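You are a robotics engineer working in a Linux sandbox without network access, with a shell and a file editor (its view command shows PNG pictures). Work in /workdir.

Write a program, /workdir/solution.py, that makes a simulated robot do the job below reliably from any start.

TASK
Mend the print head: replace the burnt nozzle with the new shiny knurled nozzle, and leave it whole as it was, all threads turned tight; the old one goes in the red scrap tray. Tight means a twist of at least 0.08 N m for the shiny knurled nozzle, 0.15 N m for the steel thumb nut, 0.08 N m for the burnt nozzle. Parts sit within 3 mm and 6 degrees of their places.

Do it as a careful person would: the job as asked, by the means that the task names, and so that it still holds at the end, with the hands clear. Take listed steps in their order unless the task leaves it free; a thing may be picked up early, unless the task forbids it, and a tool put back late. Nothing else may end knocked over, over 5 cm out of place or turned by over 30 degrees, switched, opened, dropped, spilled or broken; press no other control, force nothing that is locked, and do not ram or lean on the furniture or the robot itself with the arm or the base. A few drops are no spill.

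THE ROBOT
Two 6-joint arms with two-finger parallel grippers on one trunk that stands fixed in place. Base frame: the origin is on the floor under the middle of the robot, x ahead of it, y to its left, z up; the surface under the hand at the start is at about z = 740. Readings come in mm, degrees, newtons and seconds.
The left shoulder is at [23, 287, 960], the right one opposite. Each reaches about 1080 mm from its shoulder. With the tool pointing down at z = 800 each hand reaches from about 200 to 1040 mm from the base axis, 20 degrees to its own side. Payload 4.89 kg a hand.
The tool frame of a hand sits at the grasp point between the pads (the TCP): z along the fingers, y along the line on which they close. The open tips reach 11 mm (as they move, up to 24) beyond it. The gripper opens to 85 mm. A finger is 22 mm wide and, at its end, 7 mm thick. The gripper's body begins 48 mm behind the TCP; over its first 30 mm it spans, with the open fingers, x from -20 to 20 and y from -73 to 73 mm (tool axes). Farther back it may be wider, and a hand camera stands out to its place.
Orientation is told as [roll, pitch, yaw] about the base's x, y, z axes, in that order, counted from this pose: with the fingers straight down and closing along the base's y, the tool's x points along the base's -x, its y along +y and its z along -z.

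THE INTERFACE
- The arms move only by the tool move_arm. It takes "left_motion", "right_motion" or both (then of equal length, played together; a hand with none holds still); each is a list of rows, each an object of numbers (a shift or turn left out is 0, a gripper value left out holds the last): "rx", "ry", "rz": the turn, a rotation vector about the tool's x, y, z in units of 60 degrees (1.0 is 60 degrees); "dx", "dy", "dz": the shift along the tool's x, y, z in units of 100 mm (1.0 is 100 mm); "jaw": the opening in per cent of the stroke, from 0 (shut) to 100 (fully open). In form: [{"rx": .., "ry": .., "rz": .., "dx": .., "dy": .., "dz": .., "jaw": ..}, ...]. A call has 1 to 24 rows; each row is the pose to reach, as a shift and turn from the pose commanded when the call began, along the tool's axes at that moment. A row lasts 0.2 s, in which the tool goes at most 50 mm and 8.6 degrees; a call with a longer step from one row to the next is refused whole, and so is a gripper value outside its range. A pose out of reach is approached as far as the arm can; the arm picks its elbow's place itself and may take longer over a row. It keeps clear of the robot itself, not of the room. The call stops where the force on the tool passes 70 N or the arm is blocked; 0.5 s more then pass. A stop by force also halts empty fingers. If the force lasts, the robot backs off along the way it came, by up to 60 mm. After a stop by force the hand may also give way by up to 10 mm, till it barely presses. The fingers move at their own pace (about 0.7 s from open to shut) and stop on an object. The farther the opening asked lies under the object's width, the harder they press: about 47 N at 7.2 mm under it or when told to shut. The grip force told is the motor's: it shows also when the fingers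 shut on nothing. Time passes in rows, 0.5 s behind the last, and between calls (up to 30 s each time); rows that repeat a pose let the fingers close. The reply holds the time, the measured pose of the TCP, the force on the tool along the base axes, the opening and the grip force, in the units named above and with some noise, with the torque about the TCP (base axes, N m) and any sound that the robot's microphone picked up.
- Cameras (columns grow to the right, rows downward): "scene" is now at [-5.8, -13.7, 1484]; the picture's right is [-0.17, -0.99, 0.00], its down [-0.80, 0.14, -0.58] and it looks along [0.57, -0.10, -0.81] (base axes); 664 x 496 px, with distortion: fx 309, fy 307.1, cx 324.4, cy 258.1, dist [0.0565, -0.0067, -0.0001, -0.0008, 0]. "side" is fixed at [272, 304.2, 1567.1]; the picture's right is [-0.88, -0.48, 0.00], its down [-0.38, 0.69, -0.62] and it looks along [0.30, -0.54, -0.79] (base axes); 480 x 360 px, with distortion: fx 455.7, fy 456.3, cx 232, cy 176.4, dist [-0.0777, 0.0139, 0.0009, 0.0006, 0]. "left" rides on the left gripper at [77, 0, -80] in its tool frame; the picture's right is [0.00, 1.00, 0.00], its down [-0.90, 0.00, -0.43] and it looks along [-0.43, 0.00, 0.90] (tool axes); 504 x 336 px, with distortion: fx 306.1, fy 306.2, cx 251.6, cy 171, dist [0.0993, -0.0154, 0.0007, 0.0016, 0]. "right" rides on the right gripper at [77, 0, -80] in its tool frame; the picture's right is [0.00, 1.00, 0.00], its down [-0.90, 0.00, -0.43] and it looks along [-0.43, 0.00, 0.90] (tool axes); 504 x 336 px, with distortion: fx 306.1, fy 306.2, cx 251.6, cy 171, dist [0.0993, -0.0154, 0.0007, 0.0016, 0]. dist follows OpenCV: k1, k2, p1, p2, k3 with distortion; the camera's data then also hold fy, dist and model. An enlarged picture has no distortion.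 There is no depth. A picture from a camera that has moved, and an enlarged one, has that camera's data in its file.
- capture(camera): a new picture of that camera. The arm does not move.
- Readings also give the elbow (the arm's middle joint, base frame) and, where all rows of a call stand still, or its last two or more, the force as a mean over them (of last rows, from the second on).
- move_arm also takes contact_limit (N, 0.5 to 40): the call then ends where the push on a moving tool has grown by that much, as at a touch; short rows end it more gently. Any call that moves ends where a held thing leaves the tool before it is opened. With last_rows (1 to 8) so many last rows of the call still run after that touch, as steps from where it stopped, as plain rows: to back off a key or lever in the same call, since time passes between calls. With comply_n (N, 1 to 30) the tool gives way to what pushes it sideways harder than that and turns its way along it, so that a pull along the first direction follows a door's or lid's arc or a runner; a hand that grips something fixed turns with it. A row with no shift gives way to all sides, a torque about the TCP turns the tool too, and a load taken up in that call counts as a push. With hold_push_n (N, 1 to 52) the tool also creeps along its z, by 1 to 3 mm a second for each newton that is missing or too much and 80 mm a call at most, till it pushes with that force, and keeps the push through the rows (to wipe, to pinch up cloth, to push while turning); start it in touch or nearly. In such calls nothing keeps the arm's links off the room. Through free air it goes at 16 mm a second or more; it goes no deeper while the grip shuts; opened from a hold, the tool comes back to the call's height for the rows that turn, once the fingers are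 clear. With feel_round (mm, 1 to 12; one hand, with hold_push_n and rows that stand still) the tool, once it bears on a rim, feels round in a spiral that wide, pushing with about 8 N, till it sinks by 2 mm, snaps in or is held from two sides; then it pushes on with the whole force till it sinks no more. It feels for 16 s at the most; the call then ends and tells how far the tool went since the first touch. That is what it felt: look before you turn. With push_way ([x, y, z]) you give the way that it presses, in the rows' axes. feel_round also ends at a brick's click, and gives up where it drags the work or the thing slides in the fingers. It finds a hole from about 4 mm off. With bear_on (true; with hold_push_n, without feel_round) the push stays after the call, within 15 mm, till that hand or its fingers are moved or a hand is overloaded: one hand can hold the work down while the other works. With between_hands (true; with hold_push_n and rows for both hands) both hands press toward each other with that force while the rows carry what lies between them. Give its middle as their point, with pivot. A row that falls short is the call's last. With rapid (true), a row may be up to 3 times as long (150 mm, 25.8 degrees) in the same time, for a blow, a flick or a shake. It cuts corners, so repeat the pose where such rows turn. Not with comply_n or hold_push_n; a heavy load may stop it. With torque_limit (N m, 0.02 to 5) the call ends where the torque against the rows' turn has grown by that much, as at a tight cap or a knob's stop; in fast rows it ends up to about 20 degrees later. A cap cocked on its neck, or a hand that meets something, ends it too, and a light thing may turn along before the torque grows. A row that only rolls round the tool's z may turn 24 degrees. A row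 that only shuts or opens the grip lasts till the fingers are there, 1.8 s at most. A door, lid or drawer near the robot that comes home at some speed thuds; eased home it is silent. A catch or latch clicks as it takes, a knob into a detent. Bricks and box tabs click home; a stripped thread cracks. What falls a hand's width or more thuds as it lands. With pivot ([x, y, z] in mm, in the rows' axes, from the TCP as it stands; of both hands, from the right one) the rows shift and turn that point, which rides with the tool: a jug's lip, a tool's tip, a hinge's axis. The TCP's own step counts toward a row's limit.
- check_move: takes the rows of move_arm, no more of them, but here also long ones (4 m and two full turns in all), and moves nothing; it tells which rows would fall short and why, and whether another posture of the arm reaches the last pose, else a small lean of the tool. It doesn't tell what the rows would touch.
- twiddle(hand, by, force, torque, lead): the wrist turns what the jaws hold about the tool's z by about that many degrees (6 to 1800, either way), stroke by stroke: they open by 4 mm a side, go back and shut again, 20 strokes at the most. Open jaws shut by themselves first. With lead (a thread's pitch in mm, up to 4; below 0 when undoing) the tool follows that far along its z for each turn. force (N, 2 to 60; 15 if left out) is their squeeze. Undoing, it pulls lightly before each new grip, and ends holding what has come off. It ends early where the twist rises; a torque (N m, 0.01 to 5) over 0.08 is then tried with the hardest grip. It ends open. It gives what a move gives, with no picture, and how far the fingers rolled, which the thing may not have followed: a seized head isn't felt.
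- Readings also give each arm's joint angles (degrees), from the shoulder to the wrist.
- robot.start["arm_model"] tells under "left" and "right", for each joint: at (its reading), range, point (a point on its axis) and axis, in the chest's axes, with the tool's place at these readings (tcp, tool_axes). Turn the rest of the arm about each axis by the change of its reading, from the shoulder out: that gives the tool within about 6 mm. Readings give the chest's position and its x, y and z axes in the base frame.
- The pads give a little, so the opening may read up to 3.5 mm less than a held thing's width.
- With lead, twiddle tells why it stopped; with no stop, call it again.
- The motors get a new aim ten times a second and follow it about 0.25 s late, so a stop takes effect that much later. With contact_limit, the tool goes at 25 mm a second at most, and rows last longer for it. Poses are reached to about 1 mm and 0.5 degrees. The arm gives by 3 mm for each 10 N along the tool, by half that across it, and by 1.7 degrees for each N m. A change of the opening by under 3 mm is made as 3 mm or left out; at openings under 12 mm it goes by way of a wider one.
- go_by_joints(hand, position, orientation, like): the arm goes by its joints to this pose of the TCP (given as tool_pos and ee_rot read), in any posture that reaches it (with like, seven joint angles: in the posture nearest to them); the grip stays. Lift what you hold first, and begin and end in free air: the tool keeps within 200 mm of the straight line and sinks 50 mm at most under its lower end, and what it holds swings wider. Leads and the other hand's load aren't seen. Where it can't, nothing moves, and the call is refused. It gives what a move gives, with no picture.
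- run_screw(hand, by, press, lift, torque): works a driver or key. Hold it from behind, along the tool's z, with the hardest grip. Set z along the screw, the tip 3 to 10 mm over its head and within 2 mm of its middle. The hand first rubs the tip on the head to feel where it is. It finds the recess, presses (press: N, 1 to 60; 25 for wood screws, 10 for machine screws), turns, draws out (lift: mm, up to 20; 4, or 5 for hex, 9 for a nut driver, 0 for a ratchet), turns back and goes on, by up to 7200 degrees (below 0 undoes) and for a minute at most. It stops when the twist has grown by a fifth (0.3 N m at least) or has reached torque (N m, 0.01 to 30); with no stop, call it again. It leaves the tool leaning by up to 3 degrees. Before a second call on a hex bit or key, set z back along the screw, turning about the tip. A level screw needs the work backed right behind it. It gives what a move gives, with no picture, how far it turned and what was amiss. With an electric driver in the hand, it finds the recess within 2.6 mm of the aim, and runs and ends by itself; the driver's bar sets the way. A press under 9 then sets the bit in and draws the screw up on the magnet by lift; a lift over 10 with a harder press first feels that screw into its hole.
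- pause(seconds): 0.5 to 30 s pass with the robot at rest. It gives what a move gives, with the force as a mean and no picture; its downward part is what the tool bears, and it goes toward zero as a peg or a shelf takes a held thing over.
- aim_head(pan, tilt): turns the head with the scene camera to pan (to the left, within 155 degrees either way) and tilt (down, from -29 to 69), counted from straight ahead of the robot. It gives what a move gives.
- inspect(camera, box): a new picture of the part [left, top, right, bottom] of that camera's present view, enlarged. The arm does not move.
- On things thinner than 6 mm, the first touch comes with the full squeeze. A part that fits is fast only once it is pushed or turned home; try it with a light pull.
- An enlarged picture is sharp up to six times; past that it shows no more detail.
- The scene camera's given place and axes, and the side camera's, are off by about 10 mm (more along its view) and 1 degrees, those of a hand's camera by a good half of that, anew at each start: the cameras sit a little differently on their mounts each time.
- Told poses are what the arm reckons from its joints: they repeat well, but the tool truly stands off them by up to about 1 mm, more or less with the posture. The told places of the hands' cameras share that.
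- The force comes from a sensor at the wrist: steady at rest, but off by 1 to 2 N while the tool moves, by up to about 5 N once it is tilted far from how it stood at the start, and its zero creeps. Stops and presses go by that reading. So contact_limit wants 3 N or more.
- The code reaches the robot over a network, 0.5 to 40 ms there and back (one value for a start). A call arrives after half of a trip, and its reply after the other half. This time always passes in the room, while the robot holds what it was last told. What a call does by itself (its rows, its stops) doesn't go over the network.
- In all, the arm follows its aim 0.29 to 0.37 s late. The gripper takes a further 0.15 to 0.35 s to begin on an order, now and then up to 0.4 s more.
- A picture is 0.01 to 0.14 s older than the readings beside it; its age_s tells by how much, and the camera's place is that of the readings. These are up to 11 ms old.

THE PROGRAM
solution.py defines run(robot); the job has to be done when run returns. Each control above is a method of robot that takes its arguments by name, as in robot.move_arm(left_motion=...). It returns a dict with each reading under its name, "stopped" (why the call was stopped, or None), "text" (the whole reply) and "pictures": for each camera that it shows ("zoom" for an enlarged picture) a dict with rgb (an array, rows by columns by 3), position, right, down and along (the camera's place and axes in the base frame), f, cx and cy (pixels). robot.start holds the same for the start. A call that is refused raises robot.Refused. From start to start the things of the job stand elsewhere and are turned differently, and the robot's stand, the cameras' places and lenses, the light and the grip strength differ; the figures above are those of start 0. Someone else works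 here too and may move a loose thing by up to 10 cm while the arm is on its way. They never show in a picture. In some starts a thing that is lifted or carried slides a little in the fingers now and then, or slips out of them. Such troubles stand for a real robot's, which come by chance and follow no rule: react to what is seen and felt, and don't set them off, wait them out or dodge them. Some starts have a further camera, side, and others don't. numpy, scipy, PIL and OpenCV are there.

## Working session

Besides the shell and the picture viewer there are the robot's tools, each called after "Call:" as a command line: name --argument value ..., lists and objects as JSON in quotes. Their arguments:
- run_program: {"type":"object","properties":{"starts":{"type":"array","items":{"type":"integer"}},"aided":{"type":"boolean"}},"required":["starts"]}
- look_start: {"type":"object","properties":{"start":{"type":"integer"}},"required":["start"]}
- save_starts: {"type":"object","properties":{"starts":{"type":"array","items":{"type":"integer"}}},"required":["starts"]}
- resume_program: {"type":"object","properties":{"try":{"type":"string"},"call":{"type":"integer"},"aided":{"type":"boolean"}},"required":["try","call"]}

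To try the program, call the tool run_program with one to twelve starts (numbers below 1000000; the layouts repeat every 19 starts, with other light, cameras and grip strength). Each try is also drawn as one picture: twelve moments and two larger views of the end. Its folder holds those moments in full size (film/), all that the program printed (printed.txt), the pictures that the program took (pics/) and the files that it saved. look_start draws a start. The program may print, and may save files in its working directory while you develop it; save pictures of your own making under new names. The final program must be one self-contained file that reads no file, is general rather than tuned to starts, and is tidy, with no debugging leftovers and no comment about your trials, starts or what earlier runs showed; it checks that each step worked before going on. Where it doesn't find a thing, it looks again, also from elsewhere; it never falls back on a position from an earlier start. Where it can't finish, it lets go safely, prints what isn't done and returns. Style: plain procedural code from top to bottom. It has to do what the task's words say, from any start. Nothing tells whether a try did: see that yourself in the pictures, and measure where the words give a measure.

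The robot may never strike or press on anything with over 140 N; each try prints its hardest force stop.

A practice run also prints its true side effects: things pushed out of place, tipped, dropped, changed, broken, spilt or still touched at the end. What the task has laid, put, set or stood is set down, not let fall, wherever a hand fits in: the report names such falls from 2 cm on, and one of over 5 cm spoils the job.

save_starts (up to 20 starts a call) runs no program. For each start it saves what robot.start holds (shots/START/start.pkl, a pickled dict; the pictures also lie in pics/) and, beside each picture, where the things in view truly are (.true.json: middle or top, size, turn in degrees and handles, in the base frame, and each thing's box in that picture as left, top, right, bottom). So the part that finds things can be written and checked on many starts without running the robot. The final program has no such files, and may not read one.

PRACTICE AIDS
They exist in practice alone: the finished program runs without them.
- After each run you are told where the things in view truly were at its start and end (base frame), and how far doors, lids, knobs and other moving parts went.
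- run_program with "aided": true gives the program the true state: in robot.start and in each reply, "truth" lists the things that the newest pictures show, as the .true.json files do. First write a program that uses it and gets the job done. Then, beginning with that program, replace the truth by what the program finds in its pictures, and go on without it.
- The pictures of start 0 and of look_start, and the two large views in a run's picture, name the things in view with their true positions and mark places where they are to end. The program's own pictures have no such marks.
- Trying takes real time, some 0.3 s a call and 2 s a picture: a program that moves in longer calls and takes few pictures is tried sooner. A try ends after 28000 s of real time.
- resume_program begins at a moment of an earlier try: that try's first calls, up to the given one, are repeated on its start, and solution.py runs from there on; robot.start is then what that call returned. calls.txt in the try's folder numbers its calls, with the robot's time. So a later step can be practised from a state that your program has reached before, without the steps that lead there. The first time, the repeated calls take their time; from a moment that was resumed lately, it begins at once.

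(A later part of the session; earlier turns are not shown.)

```bash
cd /workdir && cat p/1_shapes.py p/2_vision.py
```

```text
"""Mend the print head with the left arm: nut, duct, sock and burnt nozzle off; new nozzle, sock, duct and nut on.

Lengths are in mm, angles in degrees. A pose is a pair (place, frame). The hand frame has its origin at the TCP,
x pointing away from the hand's camera, y along the closing line and z from the fingers to the wrist;
its orientation is given as angles (yaw, roll, lean).
"""
import itertools
from types import SimpleNamespace

import cv2
import numpy as np
from scipy import ndimage
from scipy.optimize import least_squares
from scipy.spatial.transform import Rotation

S = SimpleNamespace()  # what the program knows so far
UP = np.array([0., 0., 1.])
TOOL = np.diag([-1., 1., -1.])  # the tool's axes in the hand frame


class Trouble(Exception):
    """A step could not be done."""


# ---------------------------------------------------------------- geometry

def way(angle):
    return np.array([np.cos(np.radians(angle)), np.sin(np.radians(angle)), 0.])


def heading(vector):
    return np.degrees(np.arctan2(vector[1], vector[0]))


def near(angle, middle):
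    return middle + (angle - middle + 180) % 360 - 180


def apart(a, b):
    """Distance as seen from above."""
    return np.linalg.norm((a - b)[..., :2], axis=-1)


def turned(rotation):
    return Rotation.from_rotvec(rotation, degrees=True).as_matrix()


def framed(yaw, roll=0, lean=0):
    return Rotation.from_euler('ZXY', [yaw, roll, lean], degrees=True).as_matrix()


def tilt_of(frame):
    return np.degrees(np.arccos(np.clip(frame[2, 2], -1, 1)))


def pitch_of(frame):
    """How far the frame's z axis is swung about y."""
    return np.degrees(np.arctan2(frame[0, 2], frame[2, 2]))


def circle(radius, z, x=0.):
    turn = np.arange(40) * np.pi / 20
    return np.c_[x + radius * np.cos(turn), radius * np.sin(turn), np.full(40, z)]


def lathe(*profile):
    """Convex pieces of a round body, from points (radius, z) of its profile."""
    return [np.vstack([circle(*a), circle(*b)]) for a, b in zip(profile, profile[1:]) if b[1] > a[1]]


def block(x0, x1, y, z0, z1):
    return np.array([(x, side * y, z) for x in (x0, x1) for side in (-1, 1) for z in (z0, z1)], float)


def rounded(x, y, radius, z):
    """A rectangle of half-sizes x and y with round corners."""
    points = circle(radius, z)
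    return points + np.sign(points + 1e-6) * [x - radius, y - radius, 0]


# ---------------------------------------------------------------- the things
# A part has its origin in the middle of the cylinder that is gripped, with z up as it sits on the head.
#   solids, rims, under: its convex pieces, and the edges that show on its top and on its underside
#   weights: how much the three tones count for its edges;  colour: bounds of its tones against the table's
#   rests: roll, lean and height of its origin for each way it can lie;  seat: that height when it is in place
#   width, opening: the jaws on it and clear of it;  depth: how far the finger tips go past its origin on its seat
#   rise: how high it is lifted to clear its seat;  loose: how high it may stand when put on, before it is made fast
#   tight: the twist in N m that makes its thread tight;  pose: where it was last known to be

STUD = 54.  # from the head's axis to the stud, which lies along the head's -x
NUT = SimpleNamespace(
    name='thumb nut', solids=lathe((7, -9), (7, -4.3), (10.5, -4.3), (10.5, 4.8), (9.5, 6)),
    rims=[circle(9.53, 6.1), circle(3.17, 6)], under=[circle(7, -9), circle(3.17, -9)],
    weights=(1, 1, 1), colour=[(-0.35, 0.15), (-0.3, 0.55), (-3, 3)],
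    rests=[(0, 0, 9), (0, 180, 6), (0, 90, 11)], seat=88.,
    width=22.1, opening=32, depth=1.5, rise=11, loose=8, tight=0.15, pose=None)
DUCT = SimpleNamespace(
    name='cooling duct',
    solids=lathe((20, -11), (20, 6.7), (17.5, 10)) + [block(-33, -15, 9, -11, 0), block(-50, -30, 9.2, -11, -6),
                                                      np.vstack([circle(11.4, z, -STUD) for z in (-11, -6)])],
    rims=[circle(13.6, 9.6), circle(3.2, -6, -STUD)], under=[circle(16.3, -11), circle(3.9, -11, -STUD)],
    weights=(1, 1, 0.3), colour=[(0, 0.9), (-1.5, 0.05), (-3, 3)],
    rests=[(0, 0, 11), (0, 180, 10), (90, 0, 20), (-90, 0, 20), (0, 90, 20)], seat=85.,
    width=40., opening=54, depth=5., rise=33, loose=3, tight=None, pose=None)
SOCK = SimpleNamespace(
    name='silicone sock', solids=lathe((15, -12), (15, -9), (13.15, -9), (13.15, 10.5), (4.25, 13.3)),
    rims=[circle(4.25, 13.3)], under=[circle(15, -12)],
    weights=(1, 1, 0.4), colour=[(-3, -0.25), (0.25, 3), (-3, 3)],
    rests=[(0, 0, 12), (0, 180, 13.3), (0, 94, 14)], seat=90.,
    width=25.9, opening=42, depth=4., rise=29, loose=8, tight=None, pose=None)
NEW = SimpleNamespace(
    name='new nozzle',
    solids=lathe((2.1, -20.5), (2.85, -19.5), (2.85, -4.5), (7.4, -4.5), (7.4, 5), (3.4, 5), (3.4, 7.9), (0.6, 12)),
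    rims=[], under=[], weights=(1, 1, 0.25), colour=[(0, 0.9), (-3, -0.3), (-3, 3)],
    rests=[(0, 90, 7.3), (0, 134, 8.8), (0, 0, 20.5)], seat=94.5,
    width=14.7, opening=26, depth=3.5, rise=16, loose=8, tight=0.08, pose=None)
OLD = SimpleNamespace(**dict(vars(NEW), name='burnt nozzle', weights=(1, 1, 1),
                             colour=[(-0.3, 0.6), (-0.3, 0.5), (-4, -0.4)]))
TRAY = SimpleNamespace(
    name='scrap tray', solids=[np.vstack([rounded(41, 36, 7, -12), rounded(42.5, 37.5, 8.5, 11.4)])],
    rims=[rounded(39.7, 34.7, 5.7, 12)], under=[], weights=(1, 1, 0.3), colour=[(0.1, 3), (-0.15, 1), (-3, 3)],
    rests=[(0, 0, 12)], pose=None)
PARTS = [NUT, DUCT, SOCK, OLD, NEW]
NOZZLES = [OLD, NEW]

# The fixed head, with its origin on the table: plate, body, fan box, heater boss and stud.
HEAD = SimpleNamespace(solids=[block(-83, 37, 40, 0, 5), block(-66, -20, 13, 0, 74), *lathe((29, 0), (29, 74)),
                               *lathe((9.5, 74), (9.5, 90)), block(-STUD - 3, -STUD + 3, 3, 74, 90)], pose=None)
# The circles on top of the whole head, on its axis and on the stud, and all that shows of it from above.
MARK_LEVEL = 97.
MARKS = [SimpleNamespace(solids=[], rims=[circle(4.25, 6.4), circle(13.15, 3.5)], weights=(1, 1, 0.7)),
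         SimpleNamespace(solids=[], rims=[circle(3.17, -3), circle(9.53, -2.8)], weights=(1, 1, 1))]
WHOLE = SimpleNamespace(solids=[piece + DUCT.seat * UP for piece in DUCT.solids], weights=(1, 1, 0.5),
                        rims=[rim + [x, 0, MARK_LEVEL] for mark, x in zip(MARKS, (0, -STUD)) for rim in mark.rims])


# ---------------------------------------------------------------- fitting shapes to pictures

def camera_of(picture):
    """Place and axes of the camera, with the error of its mount (a shift and a turn) taken in."""
    frame = np.array([picture['right'], picture['down'], picture['along']], float)
    return picture['position'] + S.mount_error[:3] @ frame, turned(S.mount_error[3:]) @ frame


def project(picture, points):
    eye, frame = camera_of(picture)
    seen = (points - eye) @ frame.T
    x, y = seen[..., 0] / seen[..., 2], seen[..., 1] / seen[..., 2]
    k1, k2, p1, p2, k3 = picture.get('dist', np.zeros(5))
    r2 = np.minimum(x * x + y * y, 3)
    gain = 1 + r2 * (k1 + r2 * (k2 + r2 * k3))
    u = x * gain + 2 * p1 * x * y + p2 * (r2 + 2 * x * x)
    v = y * gain + p1 * (r2 + 2 * y * y) + 2 * p2 * x * y
    return np.stack([picture['cx'] + picture['f'] * u, picture['cy'] + picture.get('fy', picture['f']) * v], -1)


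def on_level(picture, pixel, z):
    """The point at height z that a pixel shows."""
    eye, frame = camera_of(picture)
    lens = np.array([[picture['f'], 0, picture['cx']], [0, picture.get('fy', picture['f']), picture['cy']], [0, 0, 1.]])
    flat = cv2.undistortPoints(np.array([[pixel]], float), lens, np.array(picture.get('dist', np.zeros(5)), float))
    ray = np.append(flat.ravel(), 1) @ frame
    return eye + ray * (z - eye[2]) / ray[2]


def pixels_per_mm(picture, place):
    eye, frame = camera_of(picture)
    return picture['f'] / ((place - eye) @ frame[2])


def tones(picture, blur=0.7):
    """Logarithms of red to green, of blue to green, and of green."""
    level = np.log(cv2.GaussianBlur(picture['rgb'].astype(np.float32), (0, 0), blur) + 12)
    return np.dstack([level[..., 0] - level[..., 1], level[..., 2] - level[..., 1], level[..., 1]])


def slopes(picture, shape, scale, blur):
    """The change of tone per mm, along the rows and then along the columns."""
    tone = tones(picture, max(0.7, blur * scale)) * np.float32(shape.weights)
    return np.dstack(np.gradient(tone, axis=(1, 0))) * scale


def across(gradient, normals):
    return np.linalg.norm(gradient[..., :3] * normals[..., :1] + gradient[..., 3:] * normals[..., 1:], axis=-1)


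def outline(picture, shape, pose):
    """Points of the shape that show as edges, and their normals in the picture."""
    place, frame = pose
    facing = (camera_of(picture)[0] - place) @ frame[:, 2] > 0
    loops = []
    for piece in shape.solids + (shape.rims if facing else shape.under):
        pixels = project(picture, place + piece @ frame.T)
        order = cv2.convexHull(pixels.astype(np.float32), returnPoints=False).ravel()
        side = np.roll(pixels[order], -1, 0) - pixels[order]
        normal = side[:, ::-1] * [1, -1] / np.linalg.norm(side, axis=1, keepdims=True).clip(1e-9)
        loops.append((piece[order], pixels[order], normal))
    points, normals = [], []
    for i, (corners, _, normal) in enumerate(loops):
        side = np.roll(corners, -1, 0) - corners
        length = np.r_[0, np.cumsum(np.linalg.norm(side, axis=1))]
        at = np.interp(np.arange(0.3, length[-1], 0.9), length, np.arange(len(length)))
        edge = at.astype(int)
        spots = corners[edge] + side[edge] * (at - edge)[:, None]
        outside = project(picture, place + spots @ frame.T) + 1.5 * normal[edge]
        free = np.ones(len(spots), bool)
        for j, (_, other, outward) in enumerate(loops[:len(shape.solids)]):
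            if j != i and i < len(shape.solids):
                free &= (outside @ outward.T - (other * outward).sum(1)).max(1) > 0
        points.append(spots[free])
        normals.append(normal[edge][free])
    return np.vstack(points), np.vstack(normals)


def search(picture, shape, poses, span):
    """The score and pose of the best match among these poses, each slid level by up to span."""
    scale = pixels_per_mm(picture, poses[0][0])
    shrink = min(1., 2.2 / scale)
    gradient = cv2.resize(slopes(picture, shape, scale, 0.45), None, fx=shrink, fy=shrink)
    wide = int(span * scale * shrink) + 1
    answers = []
    for angle in range(0, 180, 15):
        along, other = across(gradient, way(angle)[:2]), across(gradient, way(angle + 90)[:2])
        answers.append(np.pad((along - other).clip(0) / (along + 0.12), 2 * wide + 1))
    best = (0, poses[0])
    for place, frame in poses:
        points, normals = outline(picture, shape, (place, frame))
        pixels = np.rint((project(picture, place + points @ frame.T) + 0.5) * shrink - 0.5).astype(int) + wide + 1
        total = np.zeros((2 * wide + 1, 2 * wide + 1), np.float32)
        for (u, v), normal in zip(pixels.clip(0), normals):
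            window = answers[round(heading(normal) / 15) % 12][v:v + 2 * wide + 1, u:u + 2 * wide + 1]
            if window.shape == total.shape:
                total += window / len(points)
        if total.max() > best[0]:
            row, column = np.unravel_index(total.argmax(), total.shape)
            pixel = project(picture, place) + (np.array([column, row]) - wide) / shrink
            best = (total.max(), (on_level(picture, pixel, place[2]), frame))
    return best


def edges(picture, shape, pose, span):
    """For each point of the outline: its normal, the pixel of the edge within span of it, and how clear that is."""
    scale = pixels_per_mm(picture, pose[0])
    points, normals = outline(picture, shape, pose)
    pixels = project(picture, pose[0] + points @ pose[1].T)
    steps = np.linspace(-span, span, 41)
    probes = (pixels[:, None] + normals[:, None] * steps[:, None] * scale).astype(np.float32)
    gradient = slopes(picture, shape, scale, 0.18)
    gradient = np.dstack([cv2.remap(gradient[..., k], probes, None, cv2.INTER_LINEAR) for k in range(6)])
    strength = across(gradient, normals[:, None])
    clear = (strength - across(gradient, normals[:, None, ::-1] * [1, -1])).clip(0) / (strength + 0.2)
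    peak = (strength >= np.roll(strength, 1, 1)) & (strength >= np.roll(strength, -1, 1))
    peak[:, [0, -1]] = False
    best = np.arange(len(points)), (peak * clear * strength ** 0.3 * np.exp(-0.5 * (steps / span) ** 2)).argmax(1)
    return points, normals / scale, probes[best], clear[best] * peak[best]


def shifted(pose, change):
    return pose[0] + change[:3], turned(change[3:]) @ pose[1]


def misses(picture, pose, found):
    points, normals, pixels, _ = found
    return ((project(picture, pose[0] + points @ pose[1].T) - pixels) * normals).sum(1)


def refine(pictures, shape, pose, freedom):
    """The quality (0 to 1) and pose of the closest fit; freedom holds the likely shifts and turns about x, y, z."""
    def residue(amount):
        trial = shifted(pose, amount * freedom)
        return np.concatenate([misses(picture, trial, each) for picture, each in zip(pictures, found)])

    amount = np.zeros(6)
    for span in (2., 1.2, 0.7):
        found = [edges(picture, shape, shifted(pose, amount * freedom), span) for picture in pictures]
        clear = np.concatenate([each[3] for each in found])
        amount = least_squares(lambda a: np.r_[residue(a) * clear * 4 / span, a], amount, loss='cauchy').x
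    return np.mean(clear * (np.abs(residue(amount)) < 0.45)), shifted(pose, amount * freedom)


def painted(size, corners):
    """A mask of the convex hull of these pixels."""
    mask = np.zeros(size[:2], np.uint8)
    return cv2.fillConvexPoly(mask, cv2.convexHull(np.rint(corners.clip(-2000, 2000)).astype(np.int32)), 1) > 0


def silhouette(picture, solids, pose):
    return np.any([painted(picture['rgb'].shape, project(picture, pose[0] + piece @ pose[1].T)) for piece in solids], 0)


def coloured_like(thing, tone):
    low, high = np.array(thing.colour).T + S.table_tone
    return ((low <= tone) & (tone <= high)).all(-1)
```

```bash
cd /workdir && cat p/3_arm.py p/4_map.py
```

```text
# ---------------------------------------------------------------- moving the hand

SHOULDER = np.array([60., 420., 0.])  # under the left arm's first joint
SAFE = 160  # the height above the table at which the hand, and what it holds, clears the head


def act(control, **arguments):
    reply = getattr(S.robot, control)(**arguments)
    if 'left_tool_pos' in reply:
        S.now = reply
    return reply


def tcp():
    return np.array(S.now['left_tool_pos'], float)


def hand_frame():
    return Rotation.from_euler('xyz', S.now['left_ee_rot'], degrees=True).as_matrix()


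def jaw_width():
    return S.now['left_gripper_width']


def tip_reach(width):
    """How far the finger tips lie beyond the TCP at this opening."""
    return np.interp(width, [22, 28, 35, 45, 60, 85], [23.9, 23.4, 22.8, 21.4, 18.6, 10.5])


def middle_yaw(place):
    """The yaw at which the last joint is in the middle of its range, with the hand over this place."""
    return heading(place - SHOULDER) + np.degrees(np.arcsin(min(1, 134 / apart(place, SHOULDER))))


def wrist_yaw(yaw, place):
    """This yaw as the last joint can take it."""
    return near(yaw, middle_yaw(place))


def take_bearings(share=1.):
    """Bring the pose that the next rows count from toward the measured one."""
    angles = Rotation.from_matrix(hand_frame()).as_euler('ZXY', degrees=True)
    S.aim = S.aim + share * (tcp() - S.aim)
    S.angles = S.angles + share * near(angles - S.angles, 0)


def rows_along(path, **grip):
    """The rows of a call that leads through these poses, each a place and angles."""
    rows, base, last = [], framed(*S.angles) @ TOOL, np.zeros(3)
    for pose in path:
        turn = Rotation.from_matrix(base.T @ framed(*pose[3:]) @ TOOL).as_rotvec(degrees=True)
        if np.linalg.norm(turn - last) > 180:
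            turn *= 1 - 360 / np.linalg.norm(turn)
        numbers, last = np.r_[(pose[:3] - S.aim) @ base / 100, turn / 60].tolist(), turn
        rows.append(dict(zip(('dx', 'dy', 'dz', 'rx', 'ry', 'rz'), numbers), **grip))
    return rows


def move(place, angles=None, jaw=None, step=40, **options):
    """Go straight to a pose, by at most step mm a row. Tells whether a touch stopped it."""
    start = np.r_[S.aim, S.angles]
    change = np.r_[place, S.angles if angles is None else angles] - start
    count = int(max(np.linalg.norm(change[:3]) / step, np.linalg.norm(change[3:]) / 8)) + 1
    path = [start + change * min(1, (i + 1) / count) for i in range(count + 1)]
    grip = {} if jaw is None else {'jaw': jaw / 0.85}
    for first in range(0, len(path), 21):
        stretch = path[first:first + 21]
        reply = act('move_arm', left_motion=rows_along(stretch, **grip), **options)
        S.aim, S.angles = stretch[-1][:3], stretch[-1][3:]
        if reply['stopped'] or 'out of reach' in reply['text']:
            take_bearings()
            if 'as much as was asked' in reply['text']:
                return True
            raise Trouble(reply['stopped'] or 'a pose was out of reach')
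    take_bearings(0.4)
    return False


def jaws(opening):
    act('move_arm', left_motion=[{'jaw': opening / 0.85}])


def station(place, yaw, height):
    """Place and angles of the upright hand at this height, as nearly over the place and at this yaw as the arm allows."""
    reach = np.interp(height, [SAFE, 380], [890, 810])
    place = SHOULDER + (place - SHOULDER) * min(1, reach / apart(place, SHOULDER))
    middle = middle_yaw(place)
    return np.r_[place[:2], S.table + height], [np.clip(near(yaw, middle), middle - 168, middle + 168), 0, 0]


def over(place):
    """The point from which the leaning hand comes down to a place."""
    return np.r_[place[:2], min(place[2] + 50, S.table + SAFE)]


def travel(place, yaw, height=SAFE, jaw=None):
    """Rise clear of the table and go over a place, with the hand upright. A held part is not turned over the head."""
    if S.aim[2] < S.table + SAFE - 3 or abs(S.angles[2]) > 8:
        move(over(S.aim))
        move(*station(S.aim, S.angles[0], SAFE))
    goal, angles = station(place, yaw, height)
    if S.part and apart(goal, HEAD.pose[0]) < STUD + 5:
        move(S.aim, angles)
    elif S.part and apart(S.aim, HEAD.pose[0]) < STUD + 5:
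        move(goal)
    move(goal, angles, jaw)


def approach(place, angles, jaw=None):
    """Travel over a place and come down to it at these angles. Tells whether the way was free."""
    travel(place, angles[0], jaw=jaw)
    angles = [wrist_yaw(angles[0], place), *angles[1:]]
    return not (move(over(place), angles, contact_limit=15) or move(place, contact_limit=15))


def first_in_reach(options):
    """The best option that the arm can approach; each begins with its score and the hand's place and angles."""
    for option in sorted(options, key=lambda option: -option[0]):
        place, angles = option[1], [wrist_yaw(option[2][0], option[1]), *option[2][1:]]
        above = over(place + 38 * framed(*angles)[:, 2] + 20 * UP)
        path = np.linspace(np.r_[S.aim, S.angles], np.r_[station(place, angles[0], SAFE)], 6)[1:]
        path = [*path, np.r_[above, angles], np.r_[place, angles]]
        if 'fall short' not in act('check_move', left_motion=rows_along(path))['text']:
            return option
    raise Trouble('the place is out of reach')


def twist(**arguments):
    """Turn what is between the jaws, stroke by stroke. Tells why it stopped, if it did."""
    reply = act('twiddle', hand='left', **arguments)
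    joints = S.now['left_joint angles']
    S.angles[0] = joints[6] - joints[0]
    take_bearings()
    return reply['stopped'] or ''


def from_hand(picture):
    """A picture of the hand's camera, placed by the tool's told pose, so that eye and fingers agree."""
    placed = {key: hand_frame() @ vector for key, vector in S.mount.items()}
    return {**picture, **placed, 'position': tcp() + placed['position']}


def wide_picture():
    return from_hand(act('capture', camera='left')['pictures']['left'])


def close_up(place, half):
    """An enlarged picture that reaches half mm each way from this place."""
    camera = from_hand(S.camera)
    size = np.array(camera['rgb'].shape[1::-1])
    reach = np.minimum(max(28, half * pixels_per_mm(camera, place)) * np.array([1.5, 1]), size / 2)
    middle = np.clip(project(camera, place), reach, size - reach)
    box = np.r_[middle - reach, middle + reach].astype(int).tolist()
    return from_hand(act('inspect', camera='left', box=box)['pictures']['zoom'])


# ---------------------------------------------------------------- the map of the table

CELL = 2.
BRINK = 1  # the height given to what lies beyond the table's edge: no place for a part, but not in the hand's way
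SPAN = np.arange(-340, 341, CELL)
GRID = np.stack(np.meshgrid(SPAN, SPAN, [0.]), -1)[:, :, 0]  # the map's cells, from the foot of the head's axis


def cells():
    return HEAD.pose[0] + GRID


def footprint(points):
    return painted(GRID.shape, ((points - HEAD.pose[0])[:, :2] - SPAN[0]) / CELL)


def laid_on_table(picture, lowest_row, height):
    """The picture's tones on the map's cells; not a number where the head or the fingers hide them."""
    tone = tones(picture, 1.)
    hidden = silhouette(picture, HEAD.solids[1:], HEAD.pose)
    for part in PARTS:
        if part.pose and on_seat(part, part.pose):
            hidden |= silhouette(picture, part.solids, part.pose)
    hidden[int(lowest_row):] = True
    tone[ndimage.binary_dilation(hidden, iterations=3, border_value=1)] = np.nan
    pixels = project(picture, cells() + height * UP).astype(np.float32)
    return cv2.remap(tone, pixels, None, cv2.INTER_LINEAR, borderValue=(np.nan,) * 3)


def map_table(views):
    """Find the bare table, the colours on it, and how high the unknown things on it may be."""
    rough = []
    for picture, lowest_row in views:
        red, blue, level = np.moveaxis(laid_on_table(picture, lowest_row, 0), 2, 0)
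        even = ndimage.gaussian_filter([4 * red + 2.2 * blue, 1.2 * blue, 0.8 * level], (0, 0.8, 0.8), truncate=2)
        rough.append(3 * np.linalg.norm(np.gradient(even, axis=(1, 2)), axis=(0, 1)))
    rough = np.ma.masked_invalid(rough)
    smooth = np.ma.median(rough, 0).filled(1) < 0.21
    labels = ndimage.label(CELL * ndimage.distance_transform_edt(smooth & (rough.max(0).filled(1) < 0.27)) > 12)[0]
    core = np.isin(labels, labels[apart(GRID, 0 * UP) < 100]) & (labels > 0)
    if not core.any():
        raise Trouble('no bare table is in sight')
    S.bare = ndimage.binary_dilation(core, iterations=14, mask=smooth)
    S.colours = np.array([laid_on_table(*view, 8) for view in views])
    if S.first_bare is None:
        S.first_bare, S.table_tone = S.bare, np.nanmedian(S.colours[:, S.bare], (0, 1))
    depth = CELL * ndimage.distance_transform_edt(~S.bare)
    behind = (GRID @ HEAD.pose[1][:, 1] < -120) & ~ndimage.binary_fill_holes(S.bare)  # where the leaflet stands
    tallest = np.select([behind, footprint(cells()[S.bare])], [270, 75], BRINK)
    S.clutter = np.minimum(18 + 3 * depth, tallest) * (depth > CELL)
    for thing in [HEAD, TRAY] + PARTS:
        if thing.pose:
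            explain(thing)


def survey(centre):
    """Map the table from four pictures taken high over a place."""
    views = []
    for yaw in sorted((-135, -45, 45, 135), reverse=bool(S.angles[0] > middle_yaw(centre))):
        yaw += middle_yaw(centre)
        travel(centre + 30 * way(yaw), yaw, 300, jaw=None if S.held else 85)
        picture = wide_picture()
        tips = tcp() + hand_frame() @ [-13, 0, -tip_reach(jaw_width()) - (15 if S.held else 0)]
        views.append((picture, project(picture, tips)[1]))
    map_table(views)


def distance_from(thing):
    """How far each cell lies from a known thing."""
    place, frame = thing.pose
    covered = np.any([footprint(place + piece @ frame.T) for piece in thing.solids], 0)
    return CELL * ndimage.distance_transform_edt(~covered)


def explain(thing):
    """Take a known thing out of the clutter, whose heights are only guessed."""
    S.clutter[(distance_from(thing) < 12) & (S.clutter > BRINK)] = 0


def heights(without):
    """How high things stand on each cell, leaving one thing out."""
    height = S.clutter.copy()
    for thing in [TRAY, HEAD] + PARTS:
        if thing.pose and thing is not without:
            place, frame = thing.pose
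            for piece in thing.solids:
                points = place + piece @ frame.T
                height = np.maximum(height, footprint(points) * (points[:, 2].max() - S.table))
            if thing is TRAY:
                height[footprint(place + TRAY.rims[0] @ frame.T)] = 4
    return height


def room_around(height):
    """How far each cell lies from the nearest thing."""
    return CELL * ndimage.distance_transform_edt(height == 0)


def obstacles(height, place):
    """Points on the tops and sides of what stands around a place, closer together near it."""
    foot = ndimage.minimum_filter(height, 5)[::2, ::2]
    tops = (cells() + height[..., None] * UP)[::2, ::2]
    chosen = apart(tops, place) < 150
    chosen[::4, ::4] = True
    standing = (tops[..., 2] - S.table).clip(0) * chosen
    return np.vstack([tops[standing - down > np.maximum(foot - 1, 0)] - down * UP for down in range(0, 120, 12)])


def clearance(points, place, angles, opening):
    """The least gap between the hand at this pose and these points. The table counts only where it is very near."""
    half, frame = opening / 2, framed(*angles)
    boxes = [(-11, 11, half + 8, -24, -5), (-13, 13, half + 15, -5, 4), (-14, 14, half + 22, 4, 13),
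             (-20, 20, half + 32, 13, 32), (-20, 20, 67, 32, 82), (-45, 45, 45, 82, 380), (-102, -20, 25, 58, 110)]
    local = (points - place) @ frame
    gap = 6 * min((place + block(*box) @ frame.T)[:, 2].min() - S.table for box in boxes[3:])
    for x0, x1, y, z0, z1 in boxes:
        out = np.abs(local - [(x0 + x1) / 2, 0, (z0 + z1) / 2]) - [(x1 - x0) / 2, y, (z1 - z0) / 2]
        gap = (np.linalg.norm(out.clip(0), axis=1) + out.max(1).clip(None, 0)).min(initial=gap)
    return gap
```

```bash
cd /workdir && cat p/5_find.py
```

```text
# ---------------------------------------------------------------- finding the head

def head_sightings(picture):
    """Places where the picture shows a small round blue patch; those near the robot and next to orange come first."""
    red, blue, _ = np.moveaxis(tones(picture, 0.6), 2, 0)
    blueness = blue - red
    labels, count = ndimage.label(blueness > np.maximum(0.25, 0.3 * ndimage.maximum_filter(blueness, 9)))
    found = []
    for label in range(1, count + 1):
        pixels = np.argwhere(labels == label)[:, ::-1]
        place = on_level(picture, pixels.mean(0), S.table + 100)
        scale, size = pixels_per_mm(picture, place), np.ptp(pixels, axis=0).max() + 1
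        in_reach = 350 < place[0] < 850 and -300 < place[1] < 500
        if in_reach and 14 * scale < size < 48 * scale and len(pixels) > 0.25 * size ** 2:
            around = ndimage.binary_dilation(labels == label, iterations=int(8 * scale) + 2)
            orange = np.percentile(-blueness[around], 90)
            found.append((apart(place, 0 * UP) - 400 * min(orange, 0.8), place))
    return [place for _, place in sorted(found, key=lambda each: each[0])]


def outlooks():
    """Wide pictures of the table, from ever new places."""
    yield act('capture', camera='scene')['pictures']['scene']
    for place in np.array([(500, 200), (700, 200), (700, -100), (500, -100)], float):
        travel(place, 0, 380)
        yield wide_picture()
    for pan in (25, -25):
        act('aim_head', pan=pan, tilt=50)
        yield act('capture', camera='scene')['pictures']['scene']


def find_head():
    """Find the head and the way its duct points, from a height that clears all that is on the table."""
    for outlook in outlooks():
        for guess in head_sightings(outlook)[:3]:
            travel(guess, S.angles[0], 340, jaw=85)
            for place in head_sightings(wide_picture()):
                if apart(place, guess) < 70:
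                    picture = close_up(place, 75)
                    poses = [(np.r_[place[:2], S.table], framed(yaw)) for yaw in range(0, 360, 3)]
                    foot, frame = search(picture, WHOLE, poses, 10)[1]
                    poses = [(foot + z * UP, framed(yaw) @ frame) for yaw in range(-6, 7) for z in range(-20, 21, 5)]
                    score, (foot, frame) = search(picture, WHOLE, poses, 10)
                    if score > 0.36:
                        HEAD.pose = np.r_[foot[:2], S.table], frame
                        return
    raise Trouble('the print head is not in sight')


def calibrate(pictures, doubt):
    """Fit the error of the camera's mount and the head's pose to pictures of the circles on the head's top,
    which may show up to doubt mm from where they are expected."""
    def mark_poses(unknowns):
        S.mount_error = unknowns[:6]
        HEAD.pose = np.r_[unknowns[6:8], S.table], framed(unknowns[8])
        return [(HEAD.pose[0] + HEAD.pose[1] @ [x, 0, MARK_LEVEL], np.eye(3)) for _ in pictures for x in (0, -STUD)]

    def centre_errors(unknowns):
        poses = mark_poses(unknowns)
        return [(project(picture, pose[0]) - pixel) / 2 for (picture, _), pose, pixel in zip(pairs, poses, centres)]

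    def edge_errors(unknowns):
        poses = mark_poses(unknowns)
        return [misses(picture, pose, each) * each[3] / 0.15 for (picture, _), pose, each in zip(pairs, poses, found)]

    def solve(errors, unknowns, loss):
        return least_squares(lambda u: np.concatenate(errors(u) + [u[:3] / 6, u[3:6] / 0.6]), unknowns, loss=loss).x

    unknowns = np.r_[S.mount_error, HEAD.pose[0][:2], heading(HEAD.pose[1][:, 0])]
    pairs = [(picture, mark) for picture in pictures for mark in MARKS]
    centres = [project(picture, search(picture, mark, [pose], doubt)[1][0])
               for (picture, mark), pose in zip(pairs, mark_poses(unknowns))]
    for loss in ('soft_l1', 'cauchy'):
        unknowns = solve(centre_errors, unknowns, loss)
    for span in (1.2, 0.8, 0.6):
        found = [edges(picture, mark, pose, span) for (picture, mark), pose in zip(pairs, mark_poses(unknowns))]
        unknowns = solve(edge_errors, unknowns, 'cauchy')
    errors = [misses(picture, pose, each) for (picture, _), pose, each in zip(pairs, mark_poses(unknowns), found)]
    if np.median(np.abs(np.concatenate(errors))) > 0.2:
        raise Trouble('the pictures of the head do not agree')


def measure_head():
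    """Measure the head from eight sides and by a touch on its nut, and map the table around it."""
    S.mount_error = np.zeros(6)
    find_head()
    pictures = []
    middle = HEAD.pose[0] + HEAD.pose[1] @ [-STUD / 2, 0, MARK_LEVEL]
    for turn, side in ((135, 50), (45, -50), (-45, 50), (-135, -50)):
        yaw = middle_yaw(middle) + turn
        travel(middle + side * way(yaw + 90), yaw, 270)
        pictures.append(close_up(middle, 68))
    calibrate(pictures, 40)
    middle = HEAD.pose[0] + HEAD.pose[1] @ [-STUD / 2, 0, MARK_LEVEL]
    for turn, x in ((-90, 0), (-90, -STUD), (90, -STUD), (90, 0)):
        yaw = heading(HEAD.pose[1][:, 0]) + turn
        travel(HEAD.pose[0] + HEAD.pose[1] @ [x, 0, 0] + 12 * way(yaw), yaw)
        move(np.r_[S.aim[:2], S.table + 150])
        pictures.append(close_up(middle, 45))
    calibrate(pictures, 14)
    nut_top = seat_of(NUT)[0] + (6 + tip_reach(0)) * UP
    travel(nut_top, S.angles[0], jaw=0)
    move(nut_top + 15 * UP)
    if not move(nut_top - 15 * UP, step=1.5, contact_limit=4):
        raise Trouble('the nut was not felt')
    S.table += tcp()[2] - nut_top[2] + 0.2
    calibrate(pictures, 14)
    for part in (NUT, DUCT, SOCK, OLD):
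        part.pose = seat_of(part)
    survey(HEAD.pose[0])


# ---------------------------------------------------------------- finding loose things

def seat_of(part):
    place, frame = HEAD.pose
    return place + frame @ [-STUD if part is NUT else 0, 0, part.seat], frame


def on_seat(part, pose):
    """Whether it stands on its own place on the head, be it loosely."""
    seat = seat_of(part)[0]
    return apart(pose[0], seat) < 3 and -4 < pose[0][2] - seat[2] < 13 and tilt_of(pose[1]) < 15


def lowest_point(thing, pose):
    return (pose[0] + np.vstack(thing.solids) @ pose[1].T)[:, 2].min()


def bounds(thing, pose):
    """Middle and radius of a ball around it."""
    points = np.vstack(thing.solids)
    middle = (points.min(0) + points.max(0)) / 2
    return pose[0] + pose[1] @ middle, np.linalg.norm(points - middle, axis=1).max()


def looks_like(thing, picture, pose):
    """Whether the shape is filled with the thing's colour. Brass must also end there, as orange plastic is much alike."""
    match = coloured_like(thing, tones(picture))
    outside = ndimage.distance_transform_edt(~silhouette(picture, thing.solids, pose)) / pixels_per_mm(picture, pose[0])
    inside, around = match[outside == 0], match[(outside > 1.5) & (outside < 5)]
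    return around.size > 0 and inside.sum() > (0.35 + around.mean() * (thing is NEW)) * inside.size


def plausible(thing, pose):
    """Whether it rests on its seat, on top of the head, or on the table, plate or tray and outside the head's body."""
    x, y, _ = (pose[0] - HEAD.pose[0]) @ HEAD.pose[1]
    level = lowest_point(thing, pose) - S.table
    if np.hypot(x, y) < 33 or (-70 < x < 0 and abs(y) < 17):
        return on_seat(thing, pose) or 71 < level < 98
    return -6 < level < 10


def examine(thing, place):
    """Look from two sides at a place on the surface under it. Gives the thing's pose if it is there."""
    radius = bounds(thing, (place, np.eye(3)))[1]
    height = max(SAFE, place[2] - S.table + 110, 4 * radius)
    facing = heading(place - HEAD.pose[0]) + (180 if apart(place, HEAD.pose[0]) < 110 else 0)
    if apart(place, station(place, 0, height)[0]) > 20:
        facing = heading(place - SHOULDER)
    yaws = sorted((facing - 45, facing + 45), key=lambda yaw: abs(wrist_yaw(yaw, place) - S.angles[0]))
    travel(place, yaws[0], height, jaw=None if S.held else 85)
    first = close_up(place + 10 * UP, radius + 22)
    matches = []
    for roll, lean, level in thing.rests:
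        round_top = thing not in (DUCT, TRAY) and lean % 180 == 0
        frames = [framed(yaw, roll, lean) for yaw in range(0, 1 if round_top else 180 if thing is TRAY else 360, 8)]
        poses = [(np.r_[(place - bounds(thing, (0, frame))[0])[:2], place[2] + level], frame) for frame in frames]
        score, pose = search(first, thing, poses, 24)
        if score > 0.2 and looks_like(thing, first, pose):
            matches.append((score, pose))
    if not matches:
        return None
    top_score, pose = max(matches, key=lambda match: match[0])
    travel(bounds(thing, pose)[0], yaws[1], height)
    second = close_up(pose[0], np.linalg.norm(np.vstack(thing.solids), axis=1).max() + 12)
    fits = []
    for score, (spot, frame) in matches:
        if score > 0.6 * top_score:
            poses = [(spot, frame @ framed(yaw)) for yaw in range(0, 360 if thing is DUCT else 1, 4)]
            other, frame = search(second, thing, poses, 12)[1]
            eyes = camera_of(first)[0], camera_of(second)[0]
            rays = np.c_[spot - eyes[0], eyes[1] - other]
            crossing = eyes[0] + rays[:, 0] * np.linalg.lstsq(rays, eyes[1] - eyes[0], rcond=None)[0][0]
            fits.append(refine([first, second], thing, (crossing, frame), [2, 2, 2, 3, 3, 6]))
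    for quality, pose in sorted(fits, key=lambda fit: -fit[0]):
        easily_mistaken = thing in NOZZLES and tilt_of(pose[1]) < 20 and not on_seat(thing, pose)
        if quality > (0.5 if not plausible(thing, pose) else 0.42 if easily_mistaken else 0.3):
            return pose
    return None


def still_there(thing):
    """Take another look from where the hand is, and touch up the thing's pose if it has stayed."""
    middle, radius = bounds(thing, thing.pose)
    quality, pose = refine([close_up(middle, radius + 6)], thing, thing.pose, [1, 1, 0, 0, 0, 2])
    if quality > 0.22:
        thing.pose = pose
    return quality > 0.22


def likely_places(thing):
    """Places on the map where a lone patch of the thing's size stands out; new, near and well coloured ones first."""
    size = np.sqrt(footprint(HEAD.pose[0] + np.vstack(thing.solids) @ framed(0, *thing.rests[0][:2]).T).sum())
    seen = np.isfinite(S.colours[..., 0]).sum(0).clip(1)
    patch = coloured_like(thing, S.colours).sum(0) / seen * ~S.bare + 0.3 * (S.clutter > 0)
    for other in PARTS:
        if other.pose and other is not thing:
            patch[distance_from(other) < 7] = 0
    patch = ndimage.gaussian_filter(patch, size / 3) - ndimage.gaussian_filter(patch, size)
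    found = []
    for cell in np.argwhere((patch == ndimage.maximum_filter(patch, int(size) + 4)) & (patch > 0.04)):
        place = cells()[tuple(cell)]
        distance = apart(cells(), place) / (CELL * size)
        lone = np.mean(S.clutter[(distance > 0.9) & (distance < 1.3)] == 0)
        new = S.first_bare[distance < 0.5].mean()
        if lone > 0.1:
            nearness = np.exp(-apart(place, HEAD.pose[0]) / 200)
            found.append((patch[tuple(cell)] * lone ** 2 * (1 + 3 * new) * nearness, place))
    return [place for _, place in sorted(found, key=lambda each: -each[0])]


def places_to_look(thing):
    """Where it was last, then where new surveys of an ever wider part of the table suggest, and on the head."""
    if thing.pose:
        yield np.r_[bounds(thing, thing.pose)[0][:2], lowest_point(thing, thing.pose)]
    else:
        yield from likely_places(thing)[:3]
    for shift in ((0, 0), (0, -150), (-100, 70), (100, 70)):
        survey(HEAD.pose[0] + np.r_[shift, 0])
        yield from likely_places(thing)[:4]
        if shift == (0, 0) and thing.pose and thing is not TRAY:
            yield from (HEAD.pose[0] + HEAD.pose[1] @ [x, 0, 80] for x in (0, -30, -STUD))
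            yield from (HEAD.pose[0] + HEAD.pose[1] @ [x, y, 5] for x in (-60, 10) for y in (-35, 35))
            if TRAY.pose:
                yield TRAY.pose[0] - 8 * UP


def locate(thing):
    for place in places_to_look(thing):
        pose = examine(thing, place)
        if pose:
            thing.pose = pose
            explain(thing)
            return pose
    raise Trouble(f'the {thing.name} is not in sight')
```

```bash
cd /workdir && cat p/6_hands.py
```

```text
# ---------------------------------------------------------------- planning grips

LEANS = (0, -20, 20, -35, 35, 50, 60)


def fits(part, frame):
    """Whether a part that is turned like this in the hand can be put on the head."""
    if part in NOZZLES and abs(pitch_of(frame) + 90) < 15:
        return abs(frame[1, 2]) < 0.1
    return tilt_of(frame) < 12 and (part is not DUCT or frame[0, 0] > 0.9)


def landing_lean(part, frame):
    """The lean at which a part that is turned like this in the hand lands best: a nozzle lying, the others upright.
    An overturned duct is raised, tab up, till it tips onto its side."""
    on_side = (103 * np.sign(frame[1, 1]),) if part is DUCT else (90, -90)
    pitches = (*on_side, 0) if part in NOZZLES else (0, *on_side, 180)
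    leans = [near(pitch - pitch_of(frame), 0) for pitch in pitches]
    return np.clip(min(leans, key=lambda lean: max(-37 - lean, 0, lean - 63)), -37, 63)


def times_tried(angles, within):
    return sum(np.allclose(near(np.subtract(angles, tried), 0), 0, atol=within) for tried in S.tried)


def hold_from_above(part, deeper=0.):
    return (part.depth + deeper - tip_reach(part.width)) * UP


def hold_between(part, frame, leans):
    """Where in the hand a part's origin can lie deepest between the pads, with the tips off the table at these leans."""
    x, depth = np.meshgrid(np.arange(-8, 8.1, 0.25), np.arange(-2, 8.1, 0.25))
    free = np.ones(x.shape, bool)
    for lean, gap in zip(leans, (1, -1)):
        room = -lowest_point(part, (0, framed(0, 0, lean) @ frame)) - gap
        free &= depth * way(lean)[0] + (11 - x * np.sign(lean)) * abs(way(lean)[1]) <= room
    best = np.where(free, np.minimum(depth, 11 - abs(x)) + 0.01 * x, -99).argmax()
    return np.array([x.flat[best], 0, depth.flat[best] - tip_reach(part.width)])


def grips(part, pose, height, leans=LEANS):
    """Ways to grip a part at this pose: score, the hand's place and angles, the part's pose in it, and its clearance.
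    The jaws may close askew on a nozzle, which then mostly turns to lie square in them."""
    place, frame = pose
    if part is DUCT:
        yaws = [(heading(frame[:, 1]) + side, 0) for side in (-90, 90)]
    elif 20 < tilt_of(frame) < 160:
        skews = (0, -15, 15, -30, 30) if part in NOZZLES else (0,)
        yaws = [(heading(frame[:, 2]) + flip + skew, skew) for flip in (0, 180) for skew in skews]
    else:
        yaws = [(yaw, 0) for yaw in range(0, 360, 20)]
    points = obstacles(height, place)
    points = points[points[:, 2] > lowest_point(part, pose) + 3]
    for yaw, skew in yaws:
        turn = abs(near(yaw - middle_yaw(place), 0))
        for lean in leans:
            angles = (wrist_yaw(yaw, place), 0, lean)
            held = framed(yaw - skew, 0, lean).T @ frame
            after = landing_lean(part, held)
            landed = framed(0, 0, after) @ held
            if tilt_of(held) < 12 and lean == 0:
                hold = hold_from_above(part, 4.5 if part is NUT else 0)
            else:
                hold = hold_between(part, held, (lean, after))
            hand = place - framed(*angles) @ hold
            gap = clearance(points, hand, angles, part.opening)
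            score = min(gap, 10) + 10 * min(gap, 0) + 5 * fits(part, held) - 0.06 * abs(lean) - 0.25 * abs(skew)
            score -= 0.01 * turn + 50 * (turn > 165) + 8 * times_tried(angles, 8)
            if part not in NOZZLES and gap > 0:
                score += 0.5 * (tilt_of(frame) - tilt_of(landed))
            yield score, hand, angles, (hold, held), gap


def landing(part, place, angles, points):
    """Score, the hand's place and angles, and the part's pose for setting the held part down at a place."""
    frame = framed(*angles)
    origin = place - lowest_point(part, (0, frame @ S.held[1])) * UP
    hand = origin - frame @ S.held[0]
    gap = clearance(points[points[:, 2] > place[2] + 3], hand, angles, part.opening)
    effort = 0.02 * abs(wrist_yaw(angles[0], place) - S.angles[0]) + 0.03 * apart(hand, S.aim)
    return 2 * min(gap, 15) + 10 * min(gap, 0) - effort, hand, angles, (origin, frame @ S.held[1])


def landings(part, lean):
    """Ways to set the held part down near the head, with room around it and a good grip to be had on it."""
    height = heights(part)
    room = room_around(height)
    distance = apart(GRID, 0 * UP)
    cost = 0.03 * apart(cells(), S.aim) + 0.1 * (apart(cells(), SHOULDER) - 780).clip(0)
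    cost += 0.05 * distance + 0.5 * (distance - 125).clip(0) + 100 * (distance < 90)
    for yaw in range(0, 360, 30):
        fit = room
        if part is DUCT:
            tab = framed(yaw, 0, lean) @ S.held[1] @ [-STUD, 0, 0]
            fit = np.minimum(room, 8 + ndimage.shift(room, -tab[1::-1] / CELL, order=0))
        merit = fit.clip(0, 50) - cost
        for side in (-1, 1):
            cell = (merit + 8 * side * (GRID @ way(yaw)) / distance.clip(1)).argmax()
            place = cells().reshape(-1, 3)[cell]
            score, hand, angles, pose = landing(part, place, (yaw, 0, lean), obstacles(height, place))
            if not fits(part, S.held[1]):
                leans = [0] if part in NOZZLES or tilt_of(pose[1]) < 20 else LEANS
                score += 2 * max((grip[0] for grip in grips(part, pose, height, leans)), default=0)
            yield score + merit.flat[cell], hand, angles


# ---------------------------------------------------------------- taking and setting down
# S.part is the part in the hand and S.held its pose in the hand frame; both are None while the hand is empty.
# S.tried holds the hand's angles in the attempts at the present grip or landing.

def holding():
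    return jaw_width() > 6 and S.now['left_finger_force'] > 2.5


def close_on(part):
    """Shut the jaws and check that it is the part that lies between them; the sock gives in their grip."""
    jaws(0)
    if not holding() or not -(16 if part is SOCK else 3) < jaw_width() - part.width < 4.5:
        raise Trouble(f'the jaws shut to {jaw_width():.0f} mm, not on the {part.name}')


def check_hold():
    """See how the part lies in the hand. Tells whether it could be made out; the soft sock is taken on trust."""
    part, (place, frame) = S.part, S.held
    if not holding():
        raise Trouble(f'the {part.name} has slipped out')
    if part is SOCK:
        return True
    middle, radius = bounds(part, S.held)
    picture = {**close_up(tcp() + hand_frame() @ middle, radius + 4), **S.mount}
    quality, pose = refine([picture], part, S.held, [1.5, 0.5, 1, 1, 3, 3 if part is DUCT else 1])
    turns = [turned([0, 0, yaw]) @ turned([0, pitch, 0]) for pitch in range(-30, 31, 6)
             for yaw in (range(-9, 10, 3) if part is DUCT else [0])]
    start = search(picture, part, [(place, turn @ frame) for turn in turns], 7)[1]
    other_quality, other = refine([picture], part, start, [2, 0.5, 2, 2, 4, 3])
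    if other_quality > quality + 0.06:
        quality, pose = other_quality, other
    if quality < 0.25:
        return False
    # One picture tells little about distance, so a shift is put down to a slide the way the part's weight pulls.
    ray, level = pose[0] - camera_of(picture)[0], hand_frame()[2, ::-1] * [1, 0, -1]
    slide = pose[0] - place - ray * ((pose[0] - place) @ level) / (ray @ level)
    S.held = place + slide * (np.linalg.norm(slide) > 1.2), pose[1]
    return True


def reach_for_seated(part):
    """Bring the open jaws around a part that stands on its seat."""
    place = np.r_[seat_of(part)[0][:2], part.pose[0][2]] - hold_from_above(part)
    travel(place, heading(part.pose[1][:, 0]) if part is DUCT else middle_yaw(place), jaw=part.opening)
    move(place + 20 * UP)
    if move(place, step=4, contact_limit=8):
        raise Trouble(f'the fingers did not pass around the {part.name}')


def unscrew(part):
    """Turn a part off its thread, with the fingers sinking around it as it rises. Tells how far they have sunk."""
    start, sunk = S.aim, 0.
    for _ in range(6):
        if 'come off' in twist(by=-1800, force=20, lead=-1):
            return sunk
        back = np.clip(S.aim[2] - start[2], 0, 4.5 - sunk)
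        move(np.r_[start[:2], S.aim[2] - back], S.angles * [1, 0, 0])
        sunk += back
    raise Trouble(f'the {part.name} has not come off its thread')


def pull_off(part):
    """Unscrew or pull a part from its seat and lift it clear."""
    reach_for_seated(part)
    hold = hold_from_above(part, unscrew(part) if part.tight else 0)
    close_on(part)
    S.part, S.held = part, (hold, np.eye(3))
    clear = np.r_[S.aim[:2], seat_of(part)[0][2] + part.rise + 5 - hold[2]]
    if move(clear, step=4, **({} if part is SOCK else {'contact_limit': 25})):
        release()
        raise Trouble(f'the {part.name} still holds fast')


def pick_up(part):
    """Take a loose part, after a last look from just over it."""
    _, hand, angles, (hold, held), _ = first_in_reach(grips(part, part.pose, heights(part)))
    S.tried.append(angles)
    frame = framed(*angles)
    back = (min(bounds(part, part.pose)[1], 20) + 16) * frame[:, 2]
    if not approach(hand + back, angles, part.opening):
        raise Trouble(f'something is in the way to the {part.name}')
    if not still_there(part):
        raise Trouble(f'the {part.name} is no longer where it was')
    hand = part.pose[0] - frame @ hold
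    move(hand + back)
    if move(hand, step=4, contact_limit=6) and np.linalg.norm(tcp() - hand) > 2:
        raise Trouble(f'the fingers did not pass around the {part.name}')
    hold = (part.pose[0] - tcp()) @ frame * [1, 0, 1]
    close_on(part)
    if jaw_width() > part.width + 1.2:  # it has not turned square
        held = frame.T @ part.pose[1]
    S.part, S.held, S.tried = part, (hold, held), []
    move(S.aim + 10 * UP, step=5)
    move(S.aim + 25 * frame[:, 2])


def release():
    """Open the jaws from the part and draw them back along the fingers."""
    frame = hand_frame()
    S.part.pose = tcp() + frame @ S.held[0], frame @ S.held[1]
    jaws(S.part.opening + 3)
    S.part, S.held, S.tried = None, None, []
    move(S.aim + 30 * frame[:, 2])


def set_down(options):
    """Lower the held part in the best of these ways till it is felt to land, and let go of it."""
    for _ in range(4):
        _, hand, angles = first_in_reach([(each[0] - 60 * times_tried(each[2], 40), *each[1:]) for each in options])
        S.tried.append(angles)
        if approach(hand + 35 * UP, angles):
            move(np.r_[hand[:2], S.table], step=1.5, contact_limit=4)
        if tcp()[2] < hand[2] + 12:
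            break
    release()


def set_aside():
    travel(S.aim, S.angles[0])
    check_hold()
    set_down(list(landings(S.part, landing_lean(S.part, S.held[1]))))


def topple_duct():
    """Tip a duct that lies on its side onto its foot, with a brisk push against its upper rim."""
    place, frame = DUCT.pose
    push = way(heading(-frame[:, 2]))
    start = place - 32 * push + (13 + tip_reach(0)) * UP
    if approach(start + 15 * UP, (heading(push) + 90, 0, 0), 0) and not move(start, step=3, contact_limit=6):
        move(start + 46 * push, step=48)


def push_clear(part):
    """Push a part that is hemmed in toward more room, with the shut fingers, but not out toward the table's edge."""
    (place, frame), height = part.pose, heights(part)
    room, points, body, options = room_around(height), obstacles(height, place), np.vstack(part.solids) @ frame.T, []
    for angle in range(0, 360, 20):
        push = way(angle)
        behind = (body[np.abs(body @ way(angle + 90)) < 16] @ -push).max() + 3
        if behind > 30 or apart(place + 30 * push, HEAD.pose[0]) > max(apart(place, HEAD.pose[0]) + 5, 125):
            continue
        gain = np.mean([min(room.flat[apart(cells(), place + far * push).argmin()], 25) for far in (15, 30)])
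        gain += min(max(grip[4] for grip in grips(part, (place + 30 * push, frame), height, [0])), 8)
        for turn, lean, level in itertools.product((0, 90, 180, 270), (0, -20, 20), (3, 8)):
            angles = (wrist_yaw(angle + turn, place), 0, lean)
            tips = np.r_[place[:2], S.table + level + abs(lean) / 5] - (behind + (8 if turn % 180 else 12)) * push
            hand = tips + tip_reach(0) * framed(*angles)[:, 2]
            gap = min(clearance(points, hand + far * push, angles, 0) for far in (0, 15, 30))
            effort = 0.1 * abs(lean) + 0.3 * level + 50 * (abs(angles[0] - middle_yaw(place)) > 165)
            options.append((gain + 10 * min(gap, 1.5) - effort, hand, angles, push))
    _, hand, angles, push = first_in_reach(options)
    if approach(hand + 35 * UP, angles, 0) and not move(hand, step=3, contact_limit=5):
        move(hand + 33 * push, step=3, contact_limit=6)
        move(S.aim - 3 * push)


def hemmed_in(part):
    return max(grips(part, part.pose, heights(part)), key=lambda grip: grip[0])[4] < 0


def take(part):
    """Get hold of a part where it was last seen, after making it lie so that the fingers can pass around it."""
    if on_seat(part, part.pose):
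        return pull_off(part)
    if hemmed_in(part):
        survey(part.pose[0])
    for _ in range(3):
        if part is DUCT and 50 < tilt_of(part.pose[1]) < 130:
            topple_duct()
        elif hemmed_in(part):
            push_clear(part)
        else:
            break
        locate(part)
    pick_up(part)
```

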